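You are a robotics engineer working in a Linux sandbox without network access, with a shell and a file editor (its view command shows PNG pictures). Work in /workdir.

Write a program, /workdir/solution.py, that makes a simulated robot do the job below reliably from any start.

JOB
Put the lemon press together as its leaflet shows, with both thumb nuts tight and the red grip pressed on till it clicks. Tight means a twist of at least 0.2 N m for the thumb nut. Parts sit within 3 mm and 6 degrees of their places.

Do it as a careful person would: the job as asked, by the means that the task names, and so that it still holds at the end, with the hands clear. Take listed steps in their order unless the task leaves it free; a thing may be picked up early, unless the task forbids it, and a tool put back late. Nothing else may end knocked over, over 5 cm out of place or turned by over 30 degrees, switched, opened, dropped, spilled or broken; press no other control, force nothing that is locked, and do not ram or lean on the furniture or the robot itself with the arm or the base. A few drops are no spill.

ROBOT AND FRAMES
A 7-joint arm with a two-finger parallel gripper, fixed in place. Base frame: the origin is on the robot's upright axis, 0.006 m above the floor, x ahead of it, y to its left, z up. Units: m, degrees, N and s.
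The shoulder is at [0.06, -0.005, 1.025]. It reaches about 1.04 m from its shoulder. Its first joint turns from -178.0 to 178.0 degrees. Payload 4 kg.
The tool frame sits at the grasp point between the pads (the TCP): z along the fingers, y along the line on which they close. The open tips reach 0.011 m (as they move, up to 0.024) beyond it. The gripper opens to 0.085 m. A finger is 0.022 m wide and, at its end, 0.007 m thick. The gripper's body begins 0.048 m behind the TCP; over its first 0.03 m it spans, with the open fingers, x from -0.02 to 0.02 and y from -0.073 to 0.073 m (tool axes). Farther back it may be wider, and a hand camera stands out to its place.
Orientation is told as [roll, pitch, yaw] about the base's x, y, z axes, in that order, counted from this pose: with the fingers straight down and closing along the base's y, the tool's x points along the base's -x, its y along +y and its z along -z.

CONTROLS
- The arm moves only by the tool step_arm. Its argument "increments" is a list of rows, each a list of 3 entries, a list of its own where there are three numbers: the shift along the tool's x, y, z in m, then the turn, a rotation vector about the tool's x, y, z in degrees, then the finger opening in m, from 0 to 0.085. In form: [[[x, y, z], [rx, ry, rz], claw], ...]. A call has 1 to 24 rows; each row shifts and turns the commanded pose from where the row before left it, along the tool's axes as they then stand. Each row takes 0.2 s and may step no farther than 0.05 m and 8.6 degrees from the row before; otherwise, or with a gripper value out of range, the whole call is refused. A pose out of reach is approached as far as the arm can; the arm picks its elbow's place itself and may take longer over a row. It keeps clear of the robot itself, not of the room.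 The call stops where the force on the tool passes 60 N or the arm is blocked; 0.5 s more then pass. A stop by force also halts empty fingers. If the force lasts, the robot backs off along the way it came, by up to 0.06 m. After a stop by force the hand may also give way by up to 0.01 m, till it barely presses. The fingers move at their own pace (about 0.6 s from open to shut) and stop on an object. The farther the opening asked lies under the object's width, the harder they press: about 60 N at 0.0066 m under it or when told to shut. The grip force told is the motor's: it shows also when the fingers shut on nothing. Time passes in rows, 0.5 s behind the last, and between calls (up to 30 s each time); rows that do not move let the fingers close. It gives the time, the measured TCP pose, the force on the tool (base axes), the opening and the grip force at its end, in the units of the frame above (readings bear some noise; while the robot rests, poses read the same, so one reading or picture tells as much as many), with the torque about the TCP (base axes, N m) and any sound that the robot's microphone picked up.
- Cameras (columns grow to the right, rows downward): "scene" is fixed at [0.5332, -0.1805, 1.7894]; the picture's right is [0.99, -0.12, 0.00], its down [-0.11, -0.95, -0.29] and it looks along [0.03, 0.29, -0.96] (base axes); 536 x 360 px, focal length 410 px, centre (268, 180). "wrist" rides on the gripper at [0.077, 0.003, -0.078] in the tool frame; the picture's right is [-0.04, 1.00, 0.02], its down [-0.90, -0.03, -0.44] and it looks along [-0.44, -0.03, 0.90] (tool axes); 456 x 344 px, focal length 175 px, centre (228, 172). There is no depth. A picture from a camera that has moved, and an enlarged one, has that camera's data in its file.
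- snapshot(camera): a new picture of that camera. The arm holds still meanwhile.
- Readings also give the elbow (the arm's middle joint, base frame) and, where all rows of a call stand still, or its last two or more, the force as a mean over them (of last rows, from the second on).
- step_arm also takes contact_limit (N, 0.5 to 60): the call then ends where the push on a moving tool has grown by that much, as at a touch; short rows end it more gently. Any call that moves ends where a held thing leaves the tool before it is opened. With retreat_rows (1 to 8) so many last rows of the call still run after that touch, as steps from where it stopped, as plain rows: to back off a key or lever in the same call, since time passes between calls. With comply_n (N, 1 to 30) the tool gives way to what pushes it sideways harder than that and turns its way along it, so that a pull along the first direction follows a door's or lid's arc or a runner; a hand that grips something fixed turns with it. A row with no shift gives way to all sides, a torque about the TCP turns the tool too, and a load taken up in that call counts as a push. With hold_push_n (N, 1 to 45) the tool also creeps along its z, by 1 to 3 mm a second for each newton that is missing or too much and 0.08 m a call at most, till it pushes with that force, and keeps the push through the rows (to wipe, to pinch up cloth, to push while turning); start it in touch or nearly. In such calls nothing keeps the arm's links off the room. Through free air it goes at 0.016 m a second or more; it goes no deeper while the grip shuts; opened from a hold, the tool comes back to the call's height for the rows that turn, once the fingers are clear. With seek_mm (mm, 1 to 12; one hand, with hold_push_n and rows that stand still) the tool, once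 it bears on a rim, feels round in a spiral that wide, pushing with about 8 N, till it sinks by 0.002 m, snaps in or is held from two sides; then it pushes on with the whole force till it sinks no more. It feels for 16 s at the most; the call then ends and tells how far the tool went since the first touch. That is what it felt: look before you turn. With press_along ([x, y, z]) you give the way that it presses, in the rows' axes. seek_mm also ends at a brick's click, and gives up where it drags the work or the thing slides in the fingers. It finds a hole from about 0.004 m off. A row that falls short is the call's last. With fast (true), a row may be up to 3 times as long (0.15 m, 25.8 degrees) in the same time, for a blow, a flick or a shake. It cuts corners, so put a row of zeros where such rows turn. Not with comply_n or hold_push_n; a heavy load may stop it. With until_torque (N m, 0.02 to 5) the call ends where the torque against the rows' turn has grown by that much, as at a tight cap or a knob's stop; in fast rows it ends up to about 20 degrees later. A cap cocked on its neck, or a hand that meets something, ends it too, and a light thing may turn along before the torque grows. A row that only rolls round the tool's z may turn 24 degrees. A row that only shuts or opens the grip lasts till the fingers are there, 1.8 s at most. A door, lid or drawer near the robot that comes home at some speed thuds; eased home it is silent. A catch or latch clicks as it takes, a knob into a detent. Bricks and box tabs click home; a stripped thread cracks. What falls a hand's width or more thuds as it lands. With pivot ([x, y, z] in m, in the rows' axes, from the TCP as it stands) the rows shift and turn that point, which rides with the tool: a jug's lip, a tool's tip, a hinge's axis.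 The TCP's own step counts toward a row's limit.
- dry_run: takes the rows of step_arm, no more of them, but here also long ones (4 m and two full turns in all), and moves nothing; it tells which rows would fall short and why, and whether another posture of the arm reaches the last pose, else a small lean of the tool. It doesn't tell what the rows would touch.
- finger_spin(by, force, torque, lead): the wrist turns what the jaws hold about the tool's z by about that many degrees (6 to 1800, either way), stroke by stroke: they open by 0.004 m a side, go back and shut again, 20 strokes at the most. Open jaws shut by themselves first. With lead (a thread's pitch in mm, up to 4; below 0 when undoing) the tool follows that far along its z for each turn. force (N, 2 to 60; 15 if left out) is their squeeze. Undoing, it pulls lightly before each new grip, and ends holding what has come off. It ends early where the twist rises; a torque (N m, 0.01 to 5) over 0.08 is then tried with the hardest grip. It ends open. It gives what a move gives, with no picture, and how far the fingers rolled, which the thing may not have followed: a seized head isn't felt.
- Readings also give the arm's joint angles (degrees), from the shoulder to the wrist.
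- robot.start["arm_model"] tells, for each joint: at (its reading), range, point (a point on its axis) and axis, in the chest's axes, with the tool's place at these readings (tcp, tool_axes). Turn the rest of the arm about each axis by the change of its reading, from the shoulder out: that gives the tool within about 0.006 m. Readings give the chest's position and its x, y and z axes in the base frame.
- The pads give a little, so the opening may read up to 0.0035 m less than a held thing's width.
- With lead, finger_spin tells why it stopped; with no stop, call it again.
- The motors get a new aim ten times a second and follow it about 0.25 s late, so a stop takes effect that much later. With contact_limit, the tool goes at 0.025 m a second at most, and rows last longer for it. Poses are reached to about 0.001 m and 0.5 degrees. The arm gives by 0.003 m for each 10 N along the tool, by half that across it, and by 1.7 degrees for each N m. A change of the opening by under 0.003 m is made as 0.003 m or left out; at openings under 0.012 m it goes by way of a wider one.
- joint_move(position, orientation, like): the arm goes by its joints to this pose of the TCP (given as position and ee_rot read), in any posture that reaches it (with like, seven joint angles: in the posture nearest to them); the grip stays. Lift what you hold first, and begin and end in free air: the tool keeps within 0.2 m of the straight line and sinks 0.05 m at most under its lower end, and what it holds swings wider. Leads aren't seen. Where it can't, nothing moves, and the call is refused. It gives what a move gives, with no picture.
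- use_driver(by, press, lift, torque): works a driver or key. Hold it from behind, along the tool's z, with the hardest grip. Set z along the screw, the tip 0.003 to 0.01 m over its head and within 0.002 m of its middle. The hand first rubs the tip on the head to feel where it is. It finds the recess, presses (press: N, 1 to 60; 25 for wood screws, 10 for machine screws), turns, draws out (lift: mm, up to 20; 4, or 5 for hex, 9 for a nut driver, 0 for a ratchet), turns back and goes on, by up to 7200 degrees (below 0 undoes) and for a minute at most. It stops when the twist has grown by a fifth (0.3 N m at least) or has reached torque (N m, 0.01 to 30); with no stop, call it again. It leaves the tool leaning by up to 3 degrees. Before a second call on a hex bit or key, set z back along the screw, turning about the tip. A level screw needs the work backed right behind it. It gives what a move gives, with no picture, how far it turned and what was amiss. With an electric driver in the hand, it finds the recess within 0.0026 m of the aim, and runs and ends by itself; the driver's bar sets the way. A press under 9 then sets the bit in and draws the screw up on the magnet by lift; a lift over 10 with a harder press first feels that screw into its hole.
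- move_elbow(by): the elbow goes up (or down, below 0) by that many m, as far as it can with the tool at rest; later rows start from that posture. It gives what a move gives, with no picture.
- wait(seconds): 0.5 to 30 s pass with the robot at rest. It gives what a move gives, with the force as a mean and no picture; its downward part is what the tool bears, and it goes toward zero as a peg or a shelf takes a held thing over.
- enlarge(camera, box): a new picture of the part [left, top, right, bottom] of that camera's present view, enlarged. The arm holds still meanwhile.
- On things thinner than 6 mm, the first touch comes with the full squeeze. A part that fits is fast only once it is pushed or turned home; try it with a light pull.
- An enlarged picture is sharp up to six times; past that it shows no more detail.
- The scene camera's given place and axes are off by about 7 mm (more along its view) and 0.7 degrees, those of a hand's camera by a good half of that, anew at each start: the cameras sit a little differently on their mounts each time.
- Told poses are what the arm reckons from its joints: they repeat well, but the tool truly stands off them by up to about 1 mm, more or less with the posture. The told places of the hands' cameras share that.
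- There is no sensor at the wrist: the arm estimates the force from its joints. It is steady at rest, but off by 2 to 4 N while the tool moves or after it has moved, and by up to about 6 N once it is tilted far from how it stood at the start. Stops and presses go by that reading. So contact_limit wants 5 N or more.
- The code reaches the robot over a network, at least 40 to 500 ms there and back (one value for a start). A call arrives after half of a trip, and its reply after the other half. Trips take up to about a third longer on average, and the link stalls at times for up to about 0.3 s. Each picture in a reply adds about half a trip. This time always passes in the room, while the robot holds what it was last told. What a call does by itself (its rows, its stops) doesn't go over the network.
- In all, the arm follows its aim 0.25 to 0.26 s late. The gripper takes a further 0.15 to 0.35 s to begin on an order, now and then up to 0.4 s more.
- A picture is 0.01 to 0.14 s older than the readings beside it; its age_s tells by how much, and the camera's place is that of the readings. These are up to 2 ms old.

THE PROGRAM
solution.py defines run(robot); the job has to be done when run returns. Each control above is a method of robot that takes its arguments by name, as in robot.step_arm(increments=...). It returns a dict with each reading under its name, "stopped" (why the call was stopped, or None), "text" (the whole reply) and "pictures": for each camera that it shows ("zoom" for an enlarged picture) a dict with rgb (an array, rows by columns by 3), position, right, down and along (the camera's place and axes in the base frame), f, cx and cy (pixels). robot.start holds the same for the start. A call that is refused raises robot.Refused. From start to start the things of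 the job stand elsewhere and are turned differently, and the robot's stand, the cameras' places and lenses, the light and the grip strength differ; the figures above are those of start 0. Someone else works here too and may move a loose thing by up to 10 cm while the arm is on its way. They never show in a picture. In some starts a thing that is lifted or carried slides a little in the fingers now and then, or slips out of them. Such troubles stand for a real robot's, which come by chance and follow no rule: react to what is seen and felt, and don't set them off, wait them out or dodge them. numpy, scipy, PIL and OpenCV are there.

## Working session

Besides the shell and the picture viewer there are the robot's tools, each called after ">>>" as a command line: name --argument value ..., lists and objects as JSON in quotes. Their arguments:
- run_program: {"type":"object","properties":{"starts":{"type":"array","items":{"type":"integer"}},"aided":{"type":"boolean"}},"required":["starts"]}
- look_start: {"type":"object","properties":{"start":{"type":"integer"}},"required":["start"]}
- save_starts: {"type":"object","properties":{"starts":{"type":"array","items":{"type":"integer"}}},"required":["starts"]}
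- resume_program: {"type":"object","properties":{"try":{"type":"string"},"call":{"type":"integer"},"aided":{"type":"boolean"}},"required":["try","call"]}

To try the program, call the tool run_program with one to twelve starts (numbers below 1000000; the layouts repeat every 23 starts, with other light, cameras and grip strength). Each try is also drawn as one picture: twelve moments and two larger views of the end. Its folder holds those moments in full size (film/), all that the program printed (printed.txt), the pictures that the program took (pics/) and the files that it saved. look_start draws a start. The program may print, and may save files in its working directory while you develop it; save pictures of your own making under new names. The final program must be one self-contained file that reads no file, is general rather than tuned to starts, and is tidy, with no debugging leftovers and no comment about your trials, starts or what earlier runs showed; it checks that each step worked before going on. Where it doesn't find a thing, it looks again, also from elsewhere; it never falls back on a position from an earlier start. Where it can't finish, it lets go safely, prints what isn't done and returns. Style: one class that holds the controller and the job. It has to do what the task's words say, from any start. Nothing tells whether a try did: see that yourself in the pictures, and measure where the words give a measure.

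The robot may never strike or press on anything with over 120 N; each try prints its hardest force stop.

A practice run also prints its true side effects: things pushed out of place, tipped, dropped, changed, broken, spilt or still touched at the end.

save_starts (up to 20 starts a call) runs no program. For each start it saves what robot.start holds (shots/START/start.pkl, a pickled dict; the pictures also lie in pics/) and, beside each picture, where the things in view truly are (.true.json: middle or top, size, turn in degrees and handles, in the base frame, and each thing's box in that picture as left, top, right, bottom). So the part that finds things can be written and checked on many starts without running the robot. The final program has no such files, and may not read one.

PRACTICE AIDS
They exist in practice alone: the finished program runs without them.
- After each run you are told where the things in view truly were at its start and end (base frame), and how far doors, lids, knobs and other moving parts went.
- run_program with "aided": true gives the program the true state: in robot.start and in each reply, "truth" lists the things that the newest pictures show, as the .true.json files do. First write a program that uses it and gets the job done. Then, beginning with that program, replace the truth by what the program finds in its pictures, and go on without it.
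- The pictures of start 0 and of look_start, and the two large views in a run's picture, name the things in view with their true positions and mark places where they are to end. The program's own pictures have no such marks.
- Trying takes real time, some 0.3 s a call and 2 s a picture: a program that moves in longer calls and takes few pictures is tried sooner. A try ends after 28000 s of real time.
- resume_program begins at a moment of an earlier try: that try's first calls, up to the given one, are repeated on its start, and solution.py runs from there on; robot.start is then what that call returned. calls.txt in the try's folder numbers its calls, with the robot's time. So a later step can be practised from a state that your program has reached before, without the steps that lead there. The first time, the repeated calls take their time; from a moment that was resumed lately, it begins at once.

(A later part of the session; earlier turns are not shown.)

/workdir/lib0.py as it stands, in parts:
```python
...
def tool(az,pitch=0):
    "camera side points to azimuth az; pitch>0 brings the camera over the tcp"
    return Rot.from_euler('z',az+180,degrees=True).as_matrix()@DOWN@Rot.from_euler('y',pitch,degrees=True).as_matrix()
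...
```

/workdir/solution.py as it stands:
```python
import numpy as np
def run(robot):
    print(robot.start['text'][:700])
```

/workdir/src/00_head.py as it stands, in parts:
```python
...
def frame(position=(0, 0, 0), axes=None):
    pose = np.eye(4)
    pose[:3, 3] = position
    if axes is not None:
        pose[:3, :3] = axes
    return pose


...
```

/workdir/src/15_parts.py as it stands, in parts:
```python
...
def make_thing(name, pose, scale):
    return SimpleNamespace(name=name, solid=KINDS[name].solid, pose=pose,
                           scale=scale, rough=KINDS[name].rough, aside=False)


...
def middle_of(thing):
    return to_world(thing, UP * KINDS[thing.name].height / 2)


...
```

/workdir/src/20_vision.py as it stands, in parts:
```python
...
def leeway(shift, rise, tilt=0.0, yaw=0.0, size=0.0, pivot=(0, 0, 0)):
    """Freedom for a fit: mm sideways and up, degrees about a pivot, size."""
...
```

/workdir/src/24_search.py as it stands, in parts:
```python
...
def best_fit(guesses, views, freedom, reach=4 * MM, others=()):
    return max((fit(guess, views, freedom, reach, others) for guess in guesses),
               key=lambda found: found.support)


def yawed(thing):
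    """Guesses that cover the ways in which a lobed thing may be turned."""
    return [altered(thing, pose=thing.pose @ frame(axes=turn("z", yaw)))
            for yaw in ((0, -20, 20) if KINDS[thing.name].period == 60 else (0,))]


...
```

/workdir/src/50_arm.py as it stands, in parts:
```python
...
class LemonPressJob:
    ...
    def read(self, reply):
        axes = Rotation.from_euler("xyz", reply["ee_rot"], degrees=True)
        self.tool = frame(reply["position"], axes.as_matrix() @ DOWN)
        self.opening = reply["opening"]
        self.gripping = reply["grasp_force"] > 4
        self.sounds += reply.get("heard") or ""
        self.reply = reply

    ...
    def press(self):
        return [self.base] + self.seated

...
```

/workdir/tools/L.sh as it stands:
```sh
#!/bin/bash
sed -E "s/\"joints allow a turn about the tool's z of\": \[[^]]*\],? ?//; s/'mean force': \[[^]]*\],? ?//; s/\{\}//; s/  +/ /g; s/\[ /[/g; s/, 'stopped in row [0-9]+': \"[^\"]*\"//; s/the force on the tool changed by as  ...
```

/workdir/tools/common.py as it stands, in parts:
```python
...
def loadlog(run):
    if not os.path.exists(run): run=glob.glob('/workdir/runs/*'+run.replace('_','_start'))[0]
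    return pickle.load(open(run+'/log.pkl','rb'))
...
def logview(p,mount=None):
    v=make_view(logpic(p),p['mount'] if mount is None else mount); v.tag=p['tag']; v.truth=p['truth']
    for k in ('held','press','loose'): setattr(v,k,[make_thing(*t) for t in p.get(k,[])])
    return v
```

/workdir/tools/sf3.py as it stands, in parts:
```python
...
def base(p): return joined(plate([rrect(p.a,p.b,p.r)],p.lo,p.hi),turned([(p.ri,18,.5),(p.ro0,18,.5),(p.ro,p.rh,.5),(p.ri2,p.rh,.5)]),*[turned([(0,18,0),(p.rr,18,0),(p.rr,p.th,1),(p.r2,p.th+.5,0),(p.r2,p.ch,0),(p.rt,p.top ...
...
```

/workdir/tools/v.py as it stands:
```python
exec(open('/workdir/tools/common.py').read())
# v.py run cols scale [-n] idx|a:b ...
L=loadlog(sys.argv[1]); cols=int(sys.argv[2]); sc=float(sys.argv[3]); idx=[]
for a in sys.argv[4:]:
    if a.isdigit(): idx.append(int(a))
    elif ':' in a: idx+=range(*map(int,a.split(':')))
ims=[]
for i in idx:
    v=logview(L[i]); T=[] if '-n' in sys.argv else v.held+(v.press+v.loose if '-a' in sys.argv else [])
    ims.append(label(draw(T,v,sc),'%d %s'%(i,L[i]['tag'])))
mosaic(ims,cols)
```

```bash
cd /workdir
tail -45 runs/016_start32/solution.py; cat runs/016_start32/printed.txt | cut -c1-200 | head -30; bash tools/L.sh runs/013_start7 | grep -E "F\[[-0-9 ]* -[0-9]{2}\]|F\[[-0-9 ]* -[6-9]\]" | cut -c1-160 | head -5
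```

```text
import numpy as np
def run(robot):
    def tr(r):
        p=r['position']; t=robot.enlarge(camera='wrist',box=[128,150,328,300])['truth']
        b=[x for x in t if x['name'] in('crossbar',)]; n=[x for x in t if x['name']=='thumb nut' and x['centre'][2]>.86]
        return [x['yaw'] for x in b],[(x['yaw'],x['tilt'],np.round((np.array(x['centre'])-p)*1e3).astype(int).tolist()) for x in n]
    def show(tag,r): print(tag,str(r['stopped'])[:50],r.get('fingers rolled',''),r.get('strokes',''),r.get('heard') or '','Tz',r['torque'][2],'j7',r['joint angles'][6],'o',r['opening'],tr(r))
    def go(d,c,n=1,**k): return robot.step_arm(increments=[[[0,0,d/360*.00125],[0,0,d],c]]*n,**k)
    r=robot.start; show('start',r)
    if r['opening']<.03:
        for i in range(4): show('turn',go(5,.020,4,until_torque=.2))
        show('spin',robot.finger_spin(by=200,force=30,torque=.25,lead=1.25))
        return
    show('spin',robot.finger_spin(by=600,force=30,torque=.25,lead=1.25))
    show('free',go(-10,.04,3)); show('free',go(5,.04)); show('free',go(5,.04))
    show('grip',go(0,.02))
    for i in range(9): show('turn',go(4,.02))
    show('open',go(0,.04))
start None    Tz -0.14 j7 -164.8 o 0.0384 ([93.0], [(-94.0, 0, [0, -1, -21])])
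spin the twist at the wrist rose to the torque asked fo 0.0 2  Tz -0.16 j7 -5.8 o 0.0384 ([93.0], [(-95.0, 0, [0, 0, -21])])
free None    Tz -0.14 j7 20.8 o 0.0412 ([93.0], [(-95.0, 0, [0, 0, -21])])
free None    Tz -0.19 j7 16.3 o 0.0412 ([93.0], [(-95.0, 0, [0, 0, -21])])
free None    Tz -0.09 j7 11.5 o 0.0412 ([93.0], [(-95.0, 0, [0, 0, -21])])
grip None    Tz 0.07 j7 11.6 o 0.0276 ([93.0], [(-95.0, 0, [0, 0, -21])])
turn None    Tz 0.28 j7 9.2 o 0.0276 ([93.0], [(-97.0, 0, [0, 0, -21])])
turn None    Tz 0.05 j7 5.4 o 0.0271 ([93.0], [(-98.0, 0, [0, 0, -21])])
turn None    Tz 0.07 j7 1.6 o 0.0271 ([93.0], [(-98.0, 0, [0, 0, -21])])
turn None    Tz -0.2 j7 -2.3 o 0.0265 ([93.0], [(-98.0, 0, [0, 0, -21])])
turn None    Tz -0.24 j7 -5.8 o 0.026 ([93.0], [(-98.0, 0, [0, 0, -21])])
turn None    Tz 0.15 j7 -8.6 o 0.0255 ([92.0], [(-98.0, 0, [0, 0, -21])])
turn None    Tz 0.27 j7 -12.1 o 0.0255 ([92.0], [(-101.0, 0, [0, 0, -21])])
turn None    Tz 0.25 j7 -15.5 o 0.0255 ([90.0], [(-105.0, 0, [0, 1, -21])])
turn None    Tz 0.06 j7 -19.5 o 0.026 ([86.0], [(-109.0, 0, [0, 0, -21])])
open None    Tz -0.09 j7 -20.0 o 0.0396 ([86.0], [(-109.0, 0, [0, 0, -21])])
#504 t678 take<fetch n5 [527.2 -203.9 983.1] e[-0.2 0. -1.5] 0.5 F[-1 3 -22] o26.5 g41 
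#506 t680 travel<set_aside n12 [555.9 -338.3 944. ] e[7. 79. 141.] 4.5 F[0 5 -18] o25.5 g32 {'stopped': 'stopped in row 10: the force on the tool passed its lim
#507 t682 travel<set_aside n7 [466.3 -360.8 933.3] e[67.4 -3.5 130.3] 5.2 F[-3 3 -7] o25.2 g30 {'stopped': 'stopped in row 5: the force on the tool passed its l
#508 t684 travel<set_aside n6 [422.6 -405.3 933.3] e[63.7 22. 130.3] 5.5 F[-2 1 -9] o25.2 g30 {'stopped': 'stopped in row 5: the force on the tool passed its li
#509 t686 travel<set_aside n13 [481. -419.1 932.8] e[-37.4 -1.3 129.8] 41.2 F[-1 4 -6] o25.5 g31 {'stopped': 'stopped in row 8: the force on the tool passed its
```

```bash
cd /workdir && cat > solution.py <<'EOF'
import numpy as np
def run(robot):
    def tr(r):
        p=r['position']; t=robot.enlarge(camera='wrist',box=[128,150,328,300])['truth']
        b=[x for x in t if x['name'] in('crossbar',)]; n=[x for x in t if x['name']=='thumb nut' and x['centre'][2]>.86]
        return b[0]['yaw'],n[0]['yaw']-b[0]['yaw'],np.round((np.array(n[0]['centre'])-p)*1e3,1).tolist()
    def show(tag,r): print(tag,str(r['stopped'] or '')[:50],r.get('heard') or '','Tz',r['torque'][2],'Fz',r['contact_force'][2],'j7',r['joint angles'][6],'o',r['opening'],'t',r['time'],*tr(r))
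    def go(d,c,n=1,z=0,**k): return robot.step_arm(increments=[[[0,0,z],[0,0,d],c]]*n,**k)
    r=robot.start; show('start',r)
    show('free',go(-20,.04,8)); show('free',go(4,.04)); 
    show('grip',go(0,.018))
    show('push',go(0,.018,4,hold_push_n=20))
    for i in range(10): show('turn',go(3,.018,hold_push_n=20))
    show('push',go(0,.018,4,hold_push_n=40))
    for i in range(6): show('turn',go(3,.018,hold_push_n=40))
    for i in range(12): show('back',go(-4,.018,hold_push_n=40))
    for i in range(3): show('fw',go(4,.018,6,hold_push_n=20,until_torque=.3))
    show('open',go(0,.04))
EOF
```

```text
(no output)
```

>>> resume_program --try "015_start32" --call 562 --aided true

```text
start 32: the program ran to its end; ended at 903 s after 75 calls; force stops 0; side effects: the hand isn't clear of press long; picture: runs/019_start32/film.png
truly, at the start (base frame, m): lemon press base middle [0.588, -0.118, 0.821], turned -87.0 degrees; steel beaker middle [0.385, -0.414, 0.768], turned 54.0 degrees; short sleeve middle [0.498, -0.022, 0.76], turned 39.0 degrees; short sleeve middle [0.536, 0.05, 0.771], turned -70.0 degrees; ring bridge middle [0.412, 0.129, 0.755], turned -1.0 degrees; pip strainer middle [0.6, -0.626, 0.755], turned 0.0 degrees; reamer cone middle [0.513, -0.576, 0.761], turned -162.0 degrees; domed plunger middle [0.661, -0.523, 0.799], turned 86.0 degrees; long sleeve middle [0.353, 0.058, 0.782], turned 30.0 degrees; long sleeve middle [0.471, 0.051, 0.782], turned 144.0 degrees; crossbar middle [0.399, 0.199, 0.756], turned -162.0 degrees; guide bush middle [0.597, -0.383, 0.753], turned 118.0 degrees; thumb nut middle [0.65, 0.144, 0.74], turned 124.0 degrees; thumb nut middle [0.658, 0.074, 0.74], turned -12.0 degrees;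 palm grip middle [0.38, -0.567, 0.758], turned -25.0 degrees; peg board middle [0.463, 0.117, 0.746], turned -84.0 degrees
truly, at the end (base frame, m): lemon press base middle [0.591, -0.118, 0.821], turned -84.0 degrees; steel beaker middle [0.592, -0.118, 0.773], turned -30.0 degrees; short sleeve middle [0.584, -0.056, 0.777], turned -90.0 degrees; short sleeve middle [0.598, -0.18, 0.777], turned 114.0 degrees; ring bridge middle [0.591, -0.119, 0.808], turned -84.0 degrees; pip strainer middle [0.591, -0.118, 0.817], turned -8.0 degrees; domed plunger middle [0.592, -0.118, 0.871], turned 48.0 degrees; long sleeve middle [0.598, -0.18, 0.85], turned 28.0 degrees; long sleeve middle [0.584, -0.056, 0.85], turned -27.0 degrees; crossbar middle [0.591, -0.118, 0.892], turned 97.0 degrees; guide bush middle [0.591, -0.118, 0.897], turned 90.0 degrees; thumb nut middle [0.598, -0.181, 0.904], turned -82.0 degrees; thumb nut middle [0.658, 0.074, 0.74], turned -12.0 degrees; palm grip middle [0.38, -0.567, 0.758], turned -25.0 degrees; lemon press leaflet middle [0.809, -0.218, 0.865], turned -88.0 degrees; peg board middle [0.463, 0.117, 0.746], turned -84.0 degrees
69 t 870.7 93.0 -187.0 [-0.1, -0.1, -19.6]
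turn   Tz -0.17 Fz 21.2 j7 -78.6 o 0.0265 t 871.7 93.0 -187.0 [-0.1, 0.1, -19.3]
turn   Tz -0.19 Fz 19.1 j7 -81.1 o 0.026 t 872.8 93.0 -187.0 [-0.3, 0.0, -18.9]
turn   Tz 0.19 Fz 19.6 j7 -83.2 o 0.0255 t 873.8 93.0 -187.0 [-0.3, 0.0, -18.5]
turn   Tz 0.47 Fz 18.9 j7 -85.6 o 0.0255 t 875.0 93.0 -189.0 [-0.2, 0.0, -18.2]
turn   Tz 0.46 Fz 20.4 j7 -88.4 o 0.0255 t 876.5 93.0 -192.0 [-0.2, 0.0, -18.1]
turn   Tz 0.46 Fz 20.0 j7 -90.8 o 0.0255 t 877.6 93.0 -195.0 [-0.2, 0.0, -18.1]
push   Tz 0.22 Fz 40.3 j7 -91.3 o 0.0255 t 879.2 93.0 -195.0 [0.8, 0.0, -17.8]
turn   Tz 0.47 Fz 38.2 j7 -93.5 o 0.0255 t 880.3 93.0 -197.0 [0.9, 0.1, -17.6]
turn   Tz 0.51 Fz 39.9 j7 -95.8 o 0.0255 t 881.3 93.0 -199.0 [0.9, 0.1, -17.5]
turn   Tz 0.53 Fz 39.4 j7 -98.4 o 0.026 t 882.4 93.0 -202.0 [0.9, 0.2, -17.4]
turn   Tz 0.62 Fz 38.8 j7 -100.9 o 0.026 t 883.4 93.0 -205.0 [0.9, 0.1, -17.3]
turn   Tz 0.74 Fz 39.8 j7 -103.5 o 0.026 t 884.5 93.0 -208.0 [0.9, -0.1, -16.9]
turn   Tz 0.68 Fz 39.0 j7 -106.2 o 0.026 t 885.5 93.0 -210.0 [0.9, -0.1, -16.9]
back   Tz -0.2 Fz 39.8 j7 -104.2 o 0.0255 t 886.6 93.0 -211.0 [0.8, 0.0, -16.2]
back   Tz -0.59 Fz 38.6 j7 -101.3 o 0.0255 t 887.6 93.0 -209.0 [0.5, 0.0, -15.7]
back   Tz -0.67 Fz 38.4 j7 -97.8 o 0.0255 t 888.7 93.0 -206.0 [0.0, 0.2, -15.5]
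back   Tz -0.72 Fz 38.2 j7 -93.8 o 0.0255 t 889.7 93.0 -202.0 [-0.1, 0.2, -15.4]
back   Tz -0.16 Fz 41.1 j7 -89.2 o 0.0255 t 890.8 93.0 -197.0 [0.8, 0.2, -15.2]
back   Tz -0.08 Fz 39.2 j7 -85.6 o 0.0255 t 891.8 93.0 -192.0 [0.8, 0.2, -15.2]
back   Tz -0.43 Fz 39.6 j7 -82.3 o 0.0255 t 892.9 93.0 -188.0 [0.8, 0.3, -15.2]
back   Tz -0.58 Fz 41.3 j7 -78.7 o 0.0255 t 893.9 94.0 -185.0 [0.5, 0.7, -15.5]
back   Tz -0.49 Fz 38.8 j7 -74.7 o 0.0255 t 894.9 94.0 -181.0 [0.3, 0.8, -15.6]
back   Tz -1.08 Fz 40.2 j7 -71.7 o 0.026 t 896.0 94.0 -180.0 [0.1, 1.0, -15.9]
back   Tz -1.42 Fz 38.4 j7 -68.2 o 0.026 t 897.0 97.0 -180.0 [0.0, 0.9, -15.9]
back   Tz -1.36 Fz 39.1 j7 -64.3 o 0.0265 t 898.1 100.0 -180.0 [0.4, 0.6, -15.9]
fw stopped in row 3: the torque grew by the amount as  Tz -0.51 Fz 1.3 j7 -67.4 o 0.0255 t 899.5 100.0 -180.0 [0.2, 0.0, -16.0]
fw stopped in row 2: the torque grew by the amount as  Tz -0.44 Fz 1.9 j7 -68.3 o 0.0255 t 900.7 99.0 -180.0 [0.0, 0.3, -16.4]
fw stopped in row 2: the torque grew by the amount as  Tz -0.38 Fz 1.6 j7 -69.2 o 0.0255 t 901.9 97.0 -179.0 [0.5, -0.3, -16.2]
open   Tz -0.14 Fz 1.0 j7 -69.1 o 0.04 t 903.2 97.0 -179.0 [0.6, -0.3, -16.1]
```

```bash
cd /workdir && head -9 runs/019_start32/printed.txt; cat runs/012_start3/printed.txt | cut -c1-170 | head -30; cat runs/011_start3/printed.txt | cut -c1-140 | head -40
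```

```text
start   Tz -0.14 Fz 0.3 j7 -164.8 o 0.0384 t 858.8 93.0 -187.0 [0.2, -1.2, -21.0]
free   Tz -0.21 Fz 0.7 j7 -61.2 o 0.0412 t 861.5 93.0 -187.0 [-0.3, -0.1, -21.6]
free   Tz -0.05 Fz 1.1 j7 -65.0 o 0.0412 t 862.6 93.0 -187.0 [0.6, -1.2, -20.7]
grip   Tz 0.07 Fz 1.0 j7 -65.0 o 0.0276 t 864.9 93.0 -187.0 [0.4, -1.1, -20.9]
push   Tz -0.16 Fz 19.5 j7 -65.1 o 0.0276 t 866.5 93.0 -187.0 [0.4, -1.1, -20.8]
turn   Tz 0.27 Fz 18.9 j7 -67.1 o 0.0276 t 867.5 93.0 -187.0 [0.1, -0.9, -20.6]
turn   Tz 0.13 Fz 20.9 j7 -69.9 o 0.0271 t 868.6 93.0 -187.0 [0.1, -0.5, -20.2]
turn   Tz 0.0 Fz 18.5 j7 -72.7 o 0.0271 t 869.6 93.0 -187.0 [-0.1, -0.3, -19.9]
turn   Tz -0.22 Fz 20.6 j7 -75.7 o 0.0269 t 870.7 93.0 -187.0 [-0.1, -0.1, -19.6]
[-112.0, 174.0]
0.3 the twist at the wrist rose to the torque asked for 1.0 2 None [-112.0, 166.0]
0.3 the twist at the wrist rose to the torque asked for 0.0 2 None [-112.0, 165.0]
0.4 the twist at the wrist rose to the torque asked for 10.0 2 None [-112.0, 157.0]
0.4 the twist at the wrist rose to the torque asked for 1.0 2 None [-112.0, 154.0]
0.5 the twist at the wrist rose to the torque asked for 1.0 2 None [-112.0, 152.0]
0.5 the twist at the wrist rose to the torque asked for 1.0 2 None [-112.0, 151.0]
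0.6 the twist at the wrist rose to the torque asked for 1.0 2 None [-112.0, 149.0]
0.7 the twist at the wrist rose to the torque asked for 1.0 2 None [-112.0, 144.0]
0.8 the twist at the wrist rose to the torque asked for 1.0 2 None [-112.0, 139.0]
1.0 the twist at the wrist rose to the torque asked for 1.0 2 None [-113.0, 133.0]
1.2 None 30.0 1 None [-114.0, 120.0]
1.5 None 30.0 1 None [-115.0, 117.0]
[-112.0]
-39:-0.04(0.03) -36:0.07(0.02)[-112.0, -149.0] -33:-0.03(0.02) -30:-0.07(0.03)[-112.0, -155.0] -27:-0.16(0.03) -24:0.05(0.05)[-112.0, -160.0
```

```bash
cd /workdir && cat runs/011_start3/printed.txt | head -40; cat runs/011_start3/solution.py | tail -22
```

```text
[-112.0]
-39:-0.04(0.03) -36:0.07(0.02)[-112.0, -149.0] -33:-0.03(0.02) -30:-0.07(0.03)[-112.0, -155.0] -27:-0.16(0.03) -24:0.05(0.05)[-112.0, -160.0] -21:0.08(0.10) -18:-0.14(0.08)[-112.0, -165.0] -15:0.12(0.07) -12:0.13(0.05)[-112.0] -9:0.16(0.09) -6:-0.01(0.12)[-113.0] -3:0.01(0.10) 0:0.13(0.06)[-112.0] 3:0.06(0.10) 6:0.03(0.14)[-112.0] 9:0.08(0.16) 12:0.31(0.22)[-112.0] 15:0.13(0.21) 18:0.05(0.26)[-112.0, 170.0] 21:0.04(0.33) 24:-0.18(0.28)[-113.0, 165.0] 27:0.12(0.34) 30:0.16(0.27)[-113.0, 159.0] 33:0.26(0.29) 36:0.51(0.29)[-113.0, 153.0] 39:0.27(0.30) 42:0.11(0.19)[-113.0, 147.0] 45:0.24(0.25) 48:0.32(0.33)[-113.0, 142.0] 51:0.37(0.21) 54:0.32(0.26)[-113.0, 136.0] 57:0.35(0.21) 60:0.32(0.29)[-114.0, 131.0]
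import numpy as np
def run(robot):
    def go(d,c,**k): return robot.step_arm(increments=[[[0,0,0],[0,0,d],c]],**k)
    def tr():
        t=robot.snapshot(camera='wrist')['truth']; return [x['yaw'] for x in t if x['name'] in('thumb nut','lemon press base')][::2]
    r=go(0,0); print(tr())
    for i in range(2): go(-21,0)
    a=-42; o=[]
    for i in range(34):
        r=go(3,0); a+=3; h=r.get('heard','')
        T=[robot.wait(seconds=0.5)['torque'][2] for k in range(10)]
        o.append('%d:%.2f(%.2f)%s%s'%(a,np.mean(T),np.std(T),h,tr() if i%2 else ''))
    print(*o)
```

```bash
cd /workdir && cat runs/017_start7/printed.txt; bash tools/L.sh runs/015_start7 | grep -A3 -B6 "shut on nothing" | cut -c1-220|head -14; for r in 013_start3 013_start8 015_start24 015_start28 015_start25 015_start0; do echo $r; bash tools/L.sh runs/$r | grep -E "spin_nut" | sed -E 's/ F\[.*g[0-9]+//; s/the twist at the wrist rose to the//; s/spin_nut<//' | cut -c1-150; done
```

```text
start stopped in row 4: the force on the tool changed by    Tz 0.12 j7 -38.1 o 0.0255 ([132.0], [(154.0, 0, [0, -1, -20])])
turn None    Tz 0.2 j7 -55.0 o 0.0255 ([132.0], [(135.0, 0, [0, -1, -20])])
turn None    Tz 0.03 j7 -72.4 o 0.0255 ([132.0], [(114.0, 0, [0, -1, -21])])
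turn None    Tz 0.1 j7 -90.7 o 0.0255 ([132.0], [(94.0, 0, [0, -1, -21])])
turn None    Tz 0.13 j7 -108.1 o 0.0255 ([132.0], [(74.0, 0, [0, -1, -21])])
spin None 200.0 3  Tz 0.04 j7 -111.6 o 0.0384 ([132.0], [(-126.0, 0, [1, 0, -20])])
#508 t676 settle<insert n1 [529.1 -203.9 954.3] e[-0.6 0.6 0.1] 0.3 F[0 1 -1] o26.9 g44 
#509 t677 settle<insert n1 [530. -204.8 954.4] e[0.3 -0.3 0.2] 0.3 F[-2 1 -1] o26.9 g43 
#510 t678 settle<insert n1 [529.9 -204.4 953.8] e[0.2 0.1 -0.4] 0.5 F[-2 2 0] o26.9 g44 
#511 t680 descend<insert n12 [529.6 -204.4 944.1] e[-0.1 0.1 7. ] 0.6 F[-1 0 2] o25.5 g34 {'stopped': "stopped in row 11: touch"}
#512 t682 descend<insert n5 [529.5 -204.4 944.1] e[-0.2 0.1 7.4] 0.5 F[0 0 2] o25.5 g33 {'stopped': "stopped in row 4: touch"}
 foot 185.972 of 178.0
#513 t734 spin_nut<start_nut n0 [529.2 -205.2 942. ] e[-0.5 -0.7 -2.1] 14.8 F[-3 3 2] o0.0 g45 {'stopped': 'the grip shut on nothing', 'fingers rolled': 221.0, 'strokes': 7}
#514 t736 draw_off<start_nut n4 [528.8 -204.9 967.8] e[-0.4 0.3 0. ] 0.1 F[-1 0 0] o0.0 g45 
#515 t738 travel<check_seat n5 [488.3 -224.7 969.2] e[-0.6 0.5 -0.5] 0.0 F[-3 1 1] o0.0 g45 
#517 t740 travel<check_seat n5 [569.5 -184.7 969.3] e[-0. 0.5 -0.4] 0.1 F[-1 1 -1] o0.0 g45 
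013_start3
#492 t695 screw_down n0 [458.9 144.2 936.7] e[1.1 1.9 -1. ] 120.1 {'fingers rolled': 240.0, 'strokes': 2}
#496 t760 screw_down n0 [458.2 143.3 932. ] e[-0.1 -0.1 -4.5] 30.3 {'fingers rolled': 750.0, 'strokes': 5}
#500 t824 screw_down n0 [458.1 143.1 931.5] e[0.1 -0.1 -2.6] 0.7 {'fingers rolled': 720.0, 'strokes': 5}
#504 t879 screw_down n0 [458.8 142.9 930.1] e[0.9 -0.4 -1.5] 12.4 {'stopped': ' torque asked for', 'fingers rolled': 346.0, 'strokes': 5}
#508 t900 screw_down n0 [458.1 143. 930.7] e[0.4 -0.2 0.1] 43.9 {'stopped': ' torque asked for', 'fingers rolled': 1.0, 'strokes': 2}
#546 t960 screw_down n0 [506.2 262.2 935.6] e[-0.1 -0.3 -1. ] 119.8 {'fingers rolled': 240.0, 'strokes': 2}
#553 t1026 screw_down n0 [507.7 262.2 933.2] e[0.8 -0.9 -2.6] 0.2 {'fingers rolled': 720.0, 'strokes': 5}
#557 t1103 screw_down n0 [506.8 262.3 929.5] e[0.3 -0.1 -4.4] 0.5 {'fingers rolled': 900.0, 'strokes': 6}
#561 t1144 screw_down n0 [507.3 262.6 931.3] e[0.9 0.1 -0.1] 177.7 {'stopped': ' torque asked for', 'fingers rolled': 218.0, 'strokes': 4}
#565 t1159 screw_down n0 [506.4 262.5 930.1] e[-0.3 -0.2 0. ] 2.5 {'stopped': ' torque asked for', 'fingers rolled': 1.0, 'strokes': 2}
013_start8
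#520 t654 screw_down n0 [490.5 258.8 955.1] e[0.3 0. -0.8] 60.0 {'fingers rolled': 240.0, 'strokes': 3}
#524 t720 screw_down n0 [491.2 259.4 953. ] e[0.5 0.2 -2.7] 150.3 {'fingers rolled': 870.0, 'strokes': 6}
#528 t783 screw_down n0 [490.9 258.8 950.8] e[0.5 -0.3 -1.9] 0.5 {'fingers rolled': 720.0, 'strokes': 5}
#532 t840 screw_down n0 [491. 258.9 950.3] e[0.7 0.1 -0.4] 147.6 {'stopped': ' torque asked for', 'fingers rolled': 446.0, 'strokes': 5}
#536 t854 screw_down n0 [490.9 258.7 949.1] e[0.4 -0.2 0.1] 4.4 {'stopped': ' torque asked for', 'fingers rolled': 1.0, 'strokes': 2}
#570 t909 screw_down n0 [600.1 333.5 956.4] e[-0.7 -0.2 -0.5] 60.1 {'fingers rolled': 240.0, 'strokes': 3}
#575 t974 screw_down n0 [600.3 333.2 953.8] e[-0.5 0.1 -2.6] 110.1 {'fingers rolled': 830.0, 'strokes': 6}
#579 t1048 screw_down n0 [600.5 333. 949.6] e[0.1 -0.1 -3.5] 0.9 {'fingers rolled': 900.0, 'strokes': 6}
#583 t1090 screw_down n0 [600.3 333.4 950.7] e[0. 0.4 0.4] 121.8 {'stopped': ' torque asked for', 'fingers rolled': 283.0, 'strokes': 4}
#587 t1103 screw_down n0 [600.6 333.1 949.3] e[0.1 -0. 0.2] 4.1 {'stopped': ' torque asked for', 'fingers rolled': 1.0, 'strokes': 2}
015_start24
#525 t862 start_nut n0 [584.2 250.3 941. ] e[0. -0. -1.3] 179.8 {'fingers rolled': 360.0, 'strokes': 3}
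#535 t937 screw_down n0 [584.4 250.6 938.2] e[-0.2 0.7 -2.6] 100.2 {'fingers rolled': 820.0, 'strokes': 6}
#539 t1000 screw_down n0 [584.4 250.4 936.3] e[0.6 0.3 -1.8] 9.7 {'fingers rolled': 710.0, 'strokes': 5}
#543 t1044 screw_down n0 [584. 250.6 936.7] e[0.2 0.8 0.8] 77.0 {'stopped': ' torque asked for', 'fingers rolled': 334.0, 'strokes': 4}
#547 t1060 screw_down n0 [584.4 249.3 935.3] e[-0.1 -0.1 0.3] 4.6 {'stopped': ' torque asked for', 'fingers rolled': 1.0, 'strokes': 2}
#596 t1167 start_nut n0 [527.7 364.8 939.7] e[0.5 -0. -1.1] 1.1 {'fingers rolled': 360.0, 'strokes': 3}
#606 t1241 screw_down n0 [527.1 364.9 938.7] e[-0.1 0.3 -2. ] 60.7 {'fingers rolled': 780.0, 'strokes': 5}
#610 t1316 screw_down n0 [526.5 364.4 935.7] e[-0.2 -0.1 -2.8] 0.1 {'fingers rolled': 900.0, 'strokes': 6}
#614 t1348 screw_down n0 [526.8 365.2 936. ] e[0.3 0.8 0.4] 39.6 {'stopped': ' torque asked for', 'fingers rolled': 157.0, 'strokes': 3}
#618 t1364 screw_down n0 [526.8 364.7 935.1] e[0.2 0.6 0. ] 3.4 {'stopped': ' torque asked for', 'fingers rolled': 1.0, 'strokes': 2}
015_start28
#546 t730 start_nut n0 [521.2 -175.9 934.1] e[0.9 -0.1 -1.3] 179.8 {'fingers rolled': 360.0, 'strokes': 3}
#558 t819 screw_down n0 [521. -175.9 931.3] e[-0. -0.1 -2.3] 29.8 {'fingers rolled': 750.0, 'strokes': 5}
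#562 t880 screw_down n0 [521.3 -175.8 928.7] e[0.3 -0.2 -2.5] 0.9 {'fingers rolled': 720.0, 'strokes': 5}
#566 t922 screw_down n0 [521. -176.3 927.9] e[-0. -0.7 -0.8] 97.4 {'stopped': ' torque asked for', 'fingers rolled': 309.0, 'strokes': 4}
#570 t936 screw_down n0 [521. -176.2 928. ] e[-0. -0.1 0.1] 4.9 {'stopped': ' torque asked for', 'fingers rolled': 1.0, 'strokes': 2}
#604 t997 start_nut n0 [398.6 -137. 933.8] e[0.1 -0.1 -1.2] 179.8 {'fingers rolled': 360.0, 'strokes': 3}
#616 t1086 screw_down n0 [398.8 -136.8 930.6] e[-0. 0.2 -3. ] 49.9 {'fingers rolled': 770.0, 'strokes': 5}
#620 t1162 screw_down n0 [399.1 -137.2 928.2] e[0.2 -0.3 -2.9] 0.5 {'fingers rolled': 900.0, 'strokes': 6}
#624 t1198 screw_down n0 [398.7 -137.6 927.7] e[-0.2 -0.7 -0.5] 117.5 {'stopped': ' torque asked for', 'fingers rolled': 94.0, 'strokes': 4}
#628 t1212 screw_down n0 [398.6 -137.5 927.7] e[0. -0.2 0.3] 5.0 {'stopped': ' torque asked for', 'fingers rolled': 1.0, 'strokes': 2}
015_start25
#513 t618 start_nut n0 [568.5 47.9 944.3] e[-0.3 0.3 -1.1] 180.0 {'fingers rolled': 360.0, 'strokes': 3}
#523 t691 screw_down n0 [567.9 48. 941. ] e[-0.3 -0.3 -3.4] 90.3 {'fingers rolled': 810.0, 'strokes': 6}
#527 t753 screw_down n0 [568.5 47.9 939.7] e[0.4 -0.7 -2. ] 0.4 {'fingers rolled': 720.0, 'strokes': 5}
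#531 t823 screw_down n0 [568.1 48.1 937.5] e[-0. -0.6 -1.9] 110.5 {'stopped': ' torque asked for', 'fingers rolled': 655.0, 'strokes': 6}
#536 t839 screw_down n0 [567.1 48.1 938.1] e[-0.7 -0.2 0.6] 9.7 {'stopped': ' torque asked for', 'fingers rolled': 1.0, 'strokes': 2}
#837 t1168 start_nut n0 [644.7 171.5 940.2] e[-0.9 1.7 -2.3] 179.6 {'fingers rolled': 360.0, 'strokes': 3}
#848 t1239 screw_down n0 [645.1 172.1 942.2] e[0.9 0. -2.3] 60.9 {'fingers rolled': 780.0, 'strokes': 5}
#853 t1303 screw_down n0 [645.3 171.5 940.1] e[0.9 -0.4 -2.1] 0.3 {'fingers rolled': 720.0, 'strokes': 5}
#857 t1374 screw_down n0 [644.6 172.3 937.8] e[0.2 0.3 -2.1] 69.0 {'stopped': ' torque asked for', 'fingers rolled': 701.0, 'strokes': 6}
#861 t1388 screw_down n0 [644.7 172.4 938.5] e[0.2 0.5 0.7] 2.5 {'stopped': ' torque asked for', 'fingers rolled': 1.0, 'strokes': 2}
015_start0
#539 t650 start_nut n0 [613.1 109. 943.8] e[-0.3 -0.1 -1.1] 179.6 {'fingers rolled': 360.0, 'strokes': 3}
#549 t720 screw_down n0 [613.4 109.2 940. ] e[-0.1 0.4 -3.3] 90.1 {'fingers rolled': 810.0, 'strokes': 6}
#553 t795 screw_down n0 [613.2 109.9 938.3] e[0. 0.9 -2.3] 0.5 {'fingers rolled': 900.0, 'strokes': 6}
#557 t849 screw_down n0 [613.8 110.3 937.4] e[0.9 1. -0.4] 69.7 {'stopped': ' torque asked for', 'fingers rolled': 279.0, 'strokes': 6}
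#561 t858 screw_down n0 [613.4 108.5 937.6] e[-0.1 -0.5 -0.1] 30.3 {'fingers rolled': 30.0, 'strokes': 1}
#565 t919 screw_down n0 [613.7 105.7 938.2] e[0.1 -2.8 0.8] 38.2 {'fingers rolled': 760.0, 'strokes': 5}
#571 t1001 screw_down n0 [614.2 106. 940. ] e[0.2 -0.1 2.3] 52.7 {'fingers rolled': 673.0, 'strokes': 8}
#575 t1063 screw_down n0 [614.7 105.3 936.7] e[1.3 0.8 -0.1] 46.9 {'fingers rolled': 770.0, 'strokes': 5}
#579 t1144 screw_down n0 [614.6 106.5 937.5] e[1.8 1.6 0.8] 119.8 {'fingers rolled': 786.0, 'strokes': 7}
#591 t1231 screw_down n0 [612.8 106.2 938.3] e[0.1 -2.6 1.1] 10.1 {'fingers rolled': 536.0, 'strokes': 10}
#595 t1309 screw_down n0 [614.1 103.6 938.2] e[1. -3.2 1.7] 21.6 {'fingers rolled': 524.0, 'strokes': 9}
#627 t1367 screw_down n0 [613.8 106. 937. ] e[-1.4 0.6 0.2] 40.9 {'stopped': ' torque asked for', 'fingers rolled': 101.0, 'strokes': 4}
#634 t1378 screw_down n0 [614.4 106.7 939.2] e[0.6 0.4 -0.3] 29.7 {'fingers rolled': 30.0, 'strokes': 1}
#638 t1441 screw_down n0 [614.5 104.6 939.3] e[0.6 -2.7 0.3] 98.0 {'fingers rolled': 820.0, 'strokes': 6}
```

```bash
cd /workdir
bash tools/L.sh runs/015_start24 | sed -n '/===== palm/,$p' | grep -v "stock\|look_round" | cut -c1-170 | head -64
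```

```text
===== palm grip cpu 57
 plan palm grip cost 2.155 pitch -30 open 0.056 aside True lean 44.602 r 0.67
#622 t1373 travel<inspect n22 [748.9 -145.5 852.2] e[-1.9 -1.8 0.5] 0.3 F[0 2 -1] o55.9 g0 
#624 t1375 travel<inspect n4 [681.1 -119.1 851.5] e[-0.3 0.1 -0.1] 0.5 F[0 0 1] o55.9 g0 
 inspect.measure palm grip p261 d=[-0.2 -0.9 -3.1] r=[1.9 0.4 -0.9] lean 43 sup 0.44 weak 0.31 ev 43 vs truth [-0.9 -2.2 -1.3] tilt 47
 inspect.measure palm grip p261 d=[1.1 0.9 -3.4] r=[0. 0. 0.1] lean 0 sup 0.55 weak 0.37 ev 55 vs truth [0.1 -0.1 -1.9] tilt 47
 inspect.measure palm grip p261 d=[1.6 0.6 -3.6] r=[-0.6 -7.7 0.3] lean 39 sup 0.51 weak 0.31 ev 49 vs truth [-0.7 -0.2 -0.8] tilt 47
 inspect.measure palm grip p261 d=[0.1 -1.2 -2.7] r=[0.6 -2.9 1.8] lean 45 sup 0.44 weak 0.32 ev 42 vs truth [-1.6 -2. -0.8] tilt 47
 inspect.measure palm grip p261 d=[-1.3 -1. -1.5] r=[2.5 3.5 -4. ] lean 45 sup 0.39 weak 0.20 ev 37 vs truth [-0.9 -2.4 0.4] tilt 47
 inspect.measure palm grip p261 d=[0.5 2.6 -2.4] r=[12.1 5.3 5.5] lean 35 sup 0.35 weak 0.19 ev 34 vs truth [-0.1 -1.3 0.9] tilt 47
 inspect.measure palm grip p261 d=[1. 0.8 -2.6] r=[0.7 4.6 0.9] lean 42 sup 0.55 weak 0.29 ev 52 vs truth [0.8 -0.4 -0.3] tilt 47
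 inspect.measure palm grip p261 d=[2.1 1.1 -1.7] r=[-0.3 -1.8 -1.6] lean 48 sup 0.81 weak 0.77 ev 79 vs truth [0.7 0.4 -0.4] tilt 47
 inspect.measure palm grip p261 d=[2.2 0.6 -3. ] r=[-6.3 -3.4 -4.3] lean 41 sup 0.51 weak 0.31 ev 50 vs truth [-0.1 0.8 -0.5] tilt 47
 inspect.measure palm grip p261 d=[0.9 -0. -3.6] r=[-7.2 -4.7 1.2] lean 39 sup 0.42 weak 0.22 ev 40 vs truth [-0.8 0.4 -0.7] tilt 47
 plan palm grip cost 2.468 pitch 20 open 0.056 aside True lean 48.133 r 0.679
#626 t1380 travel<take n12 [713.8 -139.6 809.1] e[-0.1 0.2 -0.2] 0.1 F[-1 0 0] o55.9 g0 
 sight_loose.fit palm grip p262 d=[0.1 -0.2 0. ] r=[0. 0. 0.] lean 48 sup 0.85 weak 0.77 ev 44 vs truth [0.8 0.2 -0.4] tilt 47
#628 t1381 settle<take n1 [713.7 -139.7 809.2] e[-0.3 0.3 -0.1] 0.1 F[-1 0 0] o55.9 g0 
#629 t1384 descend<take n11 [714.7 -140.2 772. ] e[0.7 -0.2 3.4] 0.2 F[-1 -1 4] o55.9 g1 
#630 t1386 descend<take n1 [714.8 -140.2 772. ] e[0.8 -0.2 0.5] 0.2 F[-1 0 2] o55.9 g1 
#631 t1387 descend<take n1 [715.1 -140.3 771.9] e[1.1 -0.3 3.9] 0.2 F[-1 0 5] o55.9 g1 
#632 t1388 descend<take n1 [714.2 -140. 772. ] e[0.2 -0. 0.6] 0.2 F[0 -1 3] o55.9 g0 
#633 t1389 set_claw<take n1 [714.2 -140. 772. ] e[0.2 -0. 0.6] 0.2 F[-1 -1 3] o55.9 g1 
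!!!!! palm grip RuntimeError('the fingers did not get round it')
#634 t1392 rise<carry_out n13 [714.3 -139.4 1019.7] e[0.3 0.6 1.3] 0.3 F[-1 0 -1] o55.9 g0 
 plan palm grip cost 12.209 pitch 20 open 0.056 aside True lean 48.133 r 0.679
#635 t1395 travel<inspect n8 [741.3 -169.4 847.8] e[0.5 0.3 -0.7] 0.2 F[0 1 -1] o55.9 g0 
#637 t1398 travel<inspect n5 [687.2 -109.8 848.1] e[-0. 0.5 -0.4] 0.2 F[-1 0 0] o55.9 g0 
 inspect.measure palm grip p264 d=[-0.1 0.1 -0.9] r=[-0.9 1.1 0.1] lean 47 sup 0.84 weak 0.80 ev 91 vs truth [0.9 0.5 -1. ] tilt 47
 inspect.measure palm grip p264 d=[2.3 1.9 -0.2] r=[9.8 -12.2 -0.1] lean 16 sup 0.74 weak 0.66 ev 78 vs truth [0.1 -0.2 -1.1] tilt 47
 inspect.measure palm grip p264 d=[-3.4 0.3 -1. ] r=[2.2 -0.2 -2.9] lean 47 sup 0.40 weak 0.22 ev 39 vs truth [-2.7 -0.4 -1.4] tilt 47
 inspect.measure palm grip p264 d=[-1.7 -1.2 1. ] r=[-2. 2.3 -0.2] lean 50 sup 0.26 weak 0.14 ev 25 vs truth [-0.5 -0.7 0.1] tilt 47
 inspect.measure palm grip p264 d=[-1.1 -0.8 0.5] r=[-0.1 0.7 -0.9] lean 47 sup 0.27 weak 0.17 ev 26 vs truth [0. -0.6 0.2] tilt 47
 inspect.measure palm grip p264 d=[2.4 1.7 -1.9] r=[9.7 -3.2 10. ] lean 44 sup 0.58 weak 0.27 ev 60 vs truth [1.7 -1.1 -1.7] tilt 47
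 inspect.measure palm grip p264 d=[-0.5 0.5 -1.4] r=[3.3 4.3 3.2] lean 43 sup 0.74 weak 0.50 ev 79 vs truth [1.1 -0.4 -1. ] tilt 47
 inspect.measure palm grip p264 d=[-0.1 0.2 -0.8] r=[-0.5 0.6 0.1] lean 46 sup 0.84 weak 0.79 ev 91 vs truth [0.8 0.5 -1. ] tilt 47
 inspect.measure palm grip p264 d=[2. -1.2 -1. ] r=[-6.3 -8.3 -8.7] lean 42 sup 0.70 weak 0.44 ev 75 vs truth [-0.1 0.4 -0.5] tilt 47
 inspect.measure palm grip p264 d=[2.9 1.9 -2. ] r=[1.3 -15.1 -12.3] lean 40 sup 0.57 weak 0.23 ev 60 vs truth [-0.7 0.8 -1.2] tilt 47
 plan palm grip cost 11.757 pitch 20 open 0.056 aside True lean 46.247 r 0.678
#639 t1401 travel<take n5 [714.7 -139.8 808.1] e[-0. -0.1 -0.3] 0.2 F[-2 -1 0] o55.9 g0 
 sight_loose.fit palm grip p265 d=[0.1 -0.2 0.2] r=[0. 0. 0.] lean 46 sup 0.84 weak 0.76 ev 44 vs truth [0.9 0.3 -0.7] tilt 47
#641 t1402 settle<take n1 [714.8 -139.8 808.4] e[0. 0.1 -0.2] 0.1 F[-2 -1 0] o55.9 g0 
#642 t1406 descend<take n11 [715.8 -139.4 771.7] e[1. 0.5 3.1] 0.2 F[-1 0 6] o55.9 g1 
#643 t1407 descend<take n1 [715.3 -139.2 771.8] e[0.5 0.7 0.6] 0.1 F[-1 0 4] o55.9 g0 
#644 t1408 descend<take n1 [715.1 -139.4 771.6] e[0.3 0.5 3.8] 0.3 F[-2 0 7] o55.9 g1 
#645 t1409 descend<take n1 [715. -139.3 771.7] e[0.2 0.6 0.6] 0.3 F[-1 0 4] o55.9 g0 
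#646 t1410 set_claw<take n1 [715. -139.3 771.7] e[0.2 0.6 0.6] 0.2 F[-1 0 4] o55.9 g0 
!!!!! palm grip RuntimeError('the fingers did not get round it')
#647 t1414 rise<carry_out n13 [715. -140. 1018.4] e[0.2 -0.1 0. ] 0.1 F[-1 -2 -1] o55.9 g0 
 plan palm grip cost 18.667 pitch 40 open 0.056 aside True lean 46.247 r 0.678
#648 t1417 travel<inspect n11 [748.6 -148.1 864.9] e[0. 0.1 0.4] 0.2 F[0 -2 1] o55.9 g0 
#650 t1420 travel<inspect n6 [679.9 -118.6 836.5] e[-0. 0.4 0.9] 0.2 F[0 0 0] o55.9 g0 
 inspect.measure palm grip p267 d=[0.8 -0.1 -0.4] r=[-0.9 -1.1 -1.5] lean 46 sup 0.86 weak 0.81 ev 92 vs truth [1.4 0.5 -1.1] tilt 47
 inspect.measure palm grip p267 d=[-0.4 -0.7 -0.2] r=[-0. -0. 0.2] lean 0 sup 0.64 weak 0.53 ev 68 vs truth [0.5 -0.4 -1. ] tilt 47
 inspect.measure palm grip p267 d=[-1.7 -0.3 -2.5] r=[0.6 -5.4 -0.7] lean 42 sup 0.48 weak 0.25 ev 49 vs truth [-1.7 -0.3 -2.3] tilt 47
 inspect.measure palm grip p267 d=[-2.3 0.4 -0.7] r=[7.4 -1.8 -5.8] lean 41 sup 0.39 weak 0.21 ev 38 vs truth [-1.1 -1.4 -0.4] tilt 47
 inspect.measure palm grip p267 d=[1.8 0.6 -1.9] r=[9.4 -5.1 5.9] lean 38 sup 0.35 weak 0.23 ev 35 vs truth [0.9 -1. -1.1] tilt 47
 inspect.measure palm grip p267 d=[0.5 2.1 -3.9] r=[13.7 5.9 6. ] lean 34 sup 0.62 weak 0.37 ev 66 vs truth [1.9 -1. -2.6] tilt 47
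 inspect.measure palm grip p267 d=[-0. -0.1 -2.1] r=[1.3 6.1 1.1] lean 41 sup 0.67 weak 0.42 ev 70 vs truth [2. -0.2 -1.8] tilt 47
 inspect.measure palm grip p267 d=[0.7 0. -0.4] r=[-0.8 -0.6 -1.1] lean 47 sup 0.86 weak 0.82 ev 92 vs truth [1.4 0.5 -1.2] tilt 47
 inspect.measure palm grip p267 d=[1.5 -1.4 -2.4] r=[-10.2 -4.9 -5.1] lean 37 sup 0.67 weak 0.45 ev 71 vs truth [0.7 0.8 -1.5] tilt 47
 inspect.measure palm grip p267 d=[0.5 -0. -1.2] r=[-3.1 -7.9 -3.4] lean 39 sup 0.45 weak 0.22 ev 47 vs truth [-0.4 0.4 -0.7] tilt 47
 plan palm grip cost 19.438 pitch 40 open 0.056 aside True lean 46.863 r 0.679
#652 t1423 travel<take n5 [715.1 -133. 816.8] e[0.4 0.2 -0.7] 0.3 F[0 -1 1] o55.9 g0 
```

```bash
cd /workdir && cat > /tmp/t.py <<'EOF'
exec(open('/workdir/tools/common.py').read())
import time
for run in ('013_3','013_8','015_24','015_28','015_25','015_0'):
    L=loadlog(run); out=[]
    for i,p in enumerate(L):
        if 'screw_down' in p['tag'] and 'screw_down' not in L[min(i+1,len(L)-1)]['tag']:
            for q in (L[i-1],p):
                v=logview(q); base=v.press[0]; bar=[t for t in v.press if t.name=='crossbar'][0]
                tn=min(q['truth']['thumb nut'],key=lambda t:np.linalg.norm(t['centre']-v.tool[:3,3]))
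                nut=make_thing('thumb nut',frame(np.array(tn['centre'])-UP*.007),base.scale)
                f=best_fit(yawed(nut),[v],leeway(1,2,0,8),5*MM)
                out.append('%.1f/%.1f/%.1f'%((f.pose[2,3]-base.pose[2,3]-.178*base.scale)/MM,(f.pose[2,3]-bar.pose[2,3]-.01*base.scale)/MM,(middle_of(f)[2]-tn['centre'][2])/MM))
    print(run,out)
EOF
python3 /tmp/t.py
```

```text
013_3 ['-0.7/-0.7/0.1', '-0.2/-0.1/0.6', '0.4/0.5/1.2', '0.5/0.5/1.3']
013_8 ['0.3/0.4/0.4', '0.4/0.4/0.5', '0.2/0.2/0.2', '0.4/0.4/0.4']
015_24 ['0.3/0.4/0.6', '0.6/0.6/0.9', '0.4/0.5/0.5', '0.5/0.6/0.7']
015_28 ['0.7/0.6/1.3', '0.5/0.4/1.1', '0.3/0.2/1.0', '0.4/0.3/1.1']
015_25 ['1.2/1.1/0.8', '1.1/0.9/0.7', '0.9/0.7/0.7', '0.7/0.6/0.6']
015_0 ['-0.4/-0.7/0.3', '0.5/0.2/1.2', '0.5/0.2/1.2', '0.6/0.3/1.2', '0.4/0.1/1.1', '0.0/-0.3/0.7']
```

```bash
cd /workdir && python3 tools/v.py 015_24 3 0.9 -n 260 263 267 >/dev/null; bash tools/L.sh runs/015_start24 | sed -n '/^#652/,$p' | grep -v "stock\|look_round\|inspect" | cut -c1-150 | head -34; python3 - <<'EOF'
exec(open('/workdir/tools/common.py').read())
L=loadlog('015_24'); p=L[262]; print(p['press'][0][1][2,3],p['truth']['palm grip']); print([ (k,v) for k,v in p['truth'].items() if 'board' in k]); print(p['tool'].round(3))
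EOF
```

```text
#652 t1423 travel<take n5 [715.1 -133. 816.8] e[0.4 0.2 -0.7] 0.3 F[0 -1 1] o55.9 g0 
 sight_loose.fit palm grip p268 d=[-0.3 0.1 0. ] r=[0. 0. 0.] lean 47 sup 0.82 weak 0.76 ev 43 vs truth [1.1 0.6 -1.1] tilt 47
#654 t1424 settle<take n1 [714.3 -132.9 818. ] e[-0.1 0.2 0.5] 0.3 F[0 0 2] o55.9 g0 
#655 t1428 descend<take n13 [714.9 -133.4 776.8] e[0.5 -0.3 7.5] 0.2 F[0 -2 2] o55.9 g0 {'stopped': "stopped in row 13: touch"}
#656 t1430 descend<take n2 [714.7 -132.9 776.3] e[0.3 0.2 6.5] 0.2 F[0 -1 2] o55.9 g0 {'stopped': "stopped in row 2: touch"}
#657 t1431 set_claw<take n1 [713.9 -132.8 776.4] e[-0.5 0.3 0.1] 0.2 F[1 0 2] o55.9 g0 
!!!!! palm grip RuntimeError('the fingers did not get round it')
#658 t1435 rise<carry_out n13 [712.8 -133.7 1018.1] e[-1.6 -0.6 -0.3] 0.3 F[-1 -1 -1] o55.9 g0 
 plan palm grip cost 20.361 pitch -20 open 0.056 aside True lean 46.863 r 0.679
 plan palm grip cost 19.515 pitch -30 open 0.056 aside True lean 50.05 r 0.679
#663 t1446 travel<take n5 [717. -142.1 820.5] e[-0.5 -0.5 -0.2] 0.1 F[-3 0 0] o55.9 g0 
 sight_loose.fit palm grip p271 d=[-0.4 0.1 -0. ] r=[0. 0. 0.] lean 50 sup 0.76 weak 0.66 ev 34 vs truth [0.5 0.6 -0.3] tilt 47
#665 t1447 settle<take n1 [717.1 -140.8 820.5] e[-0. 0.7 -0.2] 0.1 F[-3 0 1] o55.9 g0 
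#666 t1451 descend<take n13 [717.6 -140.7 771.9] e[0.5 0.8 -0.4] 0.1 F[-1 -1 -1] o55.9 g0 
 sight_loose.fit palm grip p272 d=[-0.1 -0.2 0. ] r=[0. 0. 0.] lean 50 sup 0.69 weak 0.65 ev 34 vs truth [0.5 0.4 -0.3] tilt 47
#668 t1453 set_claw<take n1 [717.6 -140.7 772.9] e[0.5 0.8 0.6] 0.1 F[0 -1 -1] o38.9 g39 
#669 t1455 lift<take n2 [718.2 -141.1 785.3] e[1.1 0.4 1. ] 0.2 F[-1 3 2] o32.4 g2 {'stopped': 'stopped in row 2: the held thing left the tool; the co
!!!!! palm grip RuntimeError('it slipped out of the fingers')
#670 t1458 rise<carry_out n12 [718.3 -141.6 1018.9] e[0.1 -0.5 0.5] 0.1 F[-2 1 -1] o32.0 g0 
 plan palm grip cost 25.131 pitch -30 open 0.056 aside True lean 52.344 r 0.67
 plan palm grip cost 21.945 pitch -30 open 0.056 aside True lean 50.139 r 0.672
#687 t1484 travel<take n4 [712.7 -136. 821.4] e[0.1 0.1 0.5] 0.1 F[-3 0 -1] o55.9 g0 
 sight_loose.fit palm grip p281 d=[0. -0.2 -0. ] r=[0. 0. 0.] lean 50 sup 0.78 weak 0.67 ev 34 vs truth [1.3 -0. -0.2] tilt 47
#689 t1486 settle<take n1 [712.7 -136. 821.3] e[0.1 0.3 0.4] 0.1 F[-3 -1 -1] o55.9 g0 
#690 t1490 descend<take n13 [711.6 -136. 772.3] e[-1. 0.3 0.5] 0.1 F[-1 -1 -2] o55.9 g0 
 sight_loose.fit palm grip p282 d=[-0.1 -0. -0.1] r=[0. 0. 0.] lean 50 sup 0.67 weak 0.59 ev 33 vs truth [1.2 -0. -0.3] tilt 47
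#692 t1492 set_claw<take n1 [711.7 -136.1 773.3] e[-0.9 0.2 1.5] 0.1 F[-1 -1 -2] o38.9 g37 
#693 t1493 lift<take n2 [711.7 -136.3 784.5] e[-0.9 0. 0.7] 0.1 F[-1 1 0] o38.9 g37 
#694 t1494 lift<take n3 [711.4 -136. 813. ] e[-1.2 0.3 1.2] 0.1 F[-1 0 1] o38.9 g37 
 sight_held.fit palm grip p283 d=[0.2 0.2 0.1] r=[-0. 0. -0.] lean 50 sup 0.62 weak 0.44 ev 23 vs truth [1.1 -0. 1.2] tilt 47
 sight_held.best_fit palm grip p283 d=[-3.4 0.3 4.2] r=[-0. -6.6 -0.2] lean 45 sup 0.70 weak 0.53 ev 27 vs truth [-0.5 0.7 -2.4] tilt 47
#696 t1500 travel<set_aside n17 [668. -82.4 799.6] e[-1.4 0.2 0.4] 0.2 F[1 3 0] o38.4 g34 
#697 t1503 descend<set_aside n19 [668.7 -82.3 781.6] e[0.5 0.1 18.1] 0.1 F[2 2 1] o38.4 g33 {'stopped': "stopped in row 14: touch"}
#698 t1505 descend<set_aside n10 [668.9 -82.3 781.6] e[0.7 0.1 18. ] 0.1 F[1 1 1] o38.4 g34 {'stopped': "stopped in row 4: touch"}
0.7381481502372876 [{'name': 'palm grip', 'centre': [0.719, -0.135, 0.755], 'size': [0.04, 0.04, 0.028], 'yaw': -63.0, 'tilt': 47, 'foot_top_z': [0.726, 0.783]}]
[('draining board', [{'name': 'draining board', 'centre': [0.639, 0.02, 0.744], 'size': [0.252, 0.305, 0.011], 'yaw': -38.0, 'tilt': 0, 'foot_top_z': [0.738, 0.749]}]), ('peg board', [{'name': 'peg board', 'centre': [0.237, 0.434, 0.751], 'size': [0.245, 0.311, 0.026], 'yaw': -41.0, 'tilt': 0, 'foot_top_z': [0.738, 0.764]}])]
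[[-0.656 -0.667  0.353  0.714]
 [-0.589  0.745  0.313 -0.14 ]
 [-0.473 -0.002 -0.881  0.809]
 [ 0.     0.     0.     1.   ]]
```

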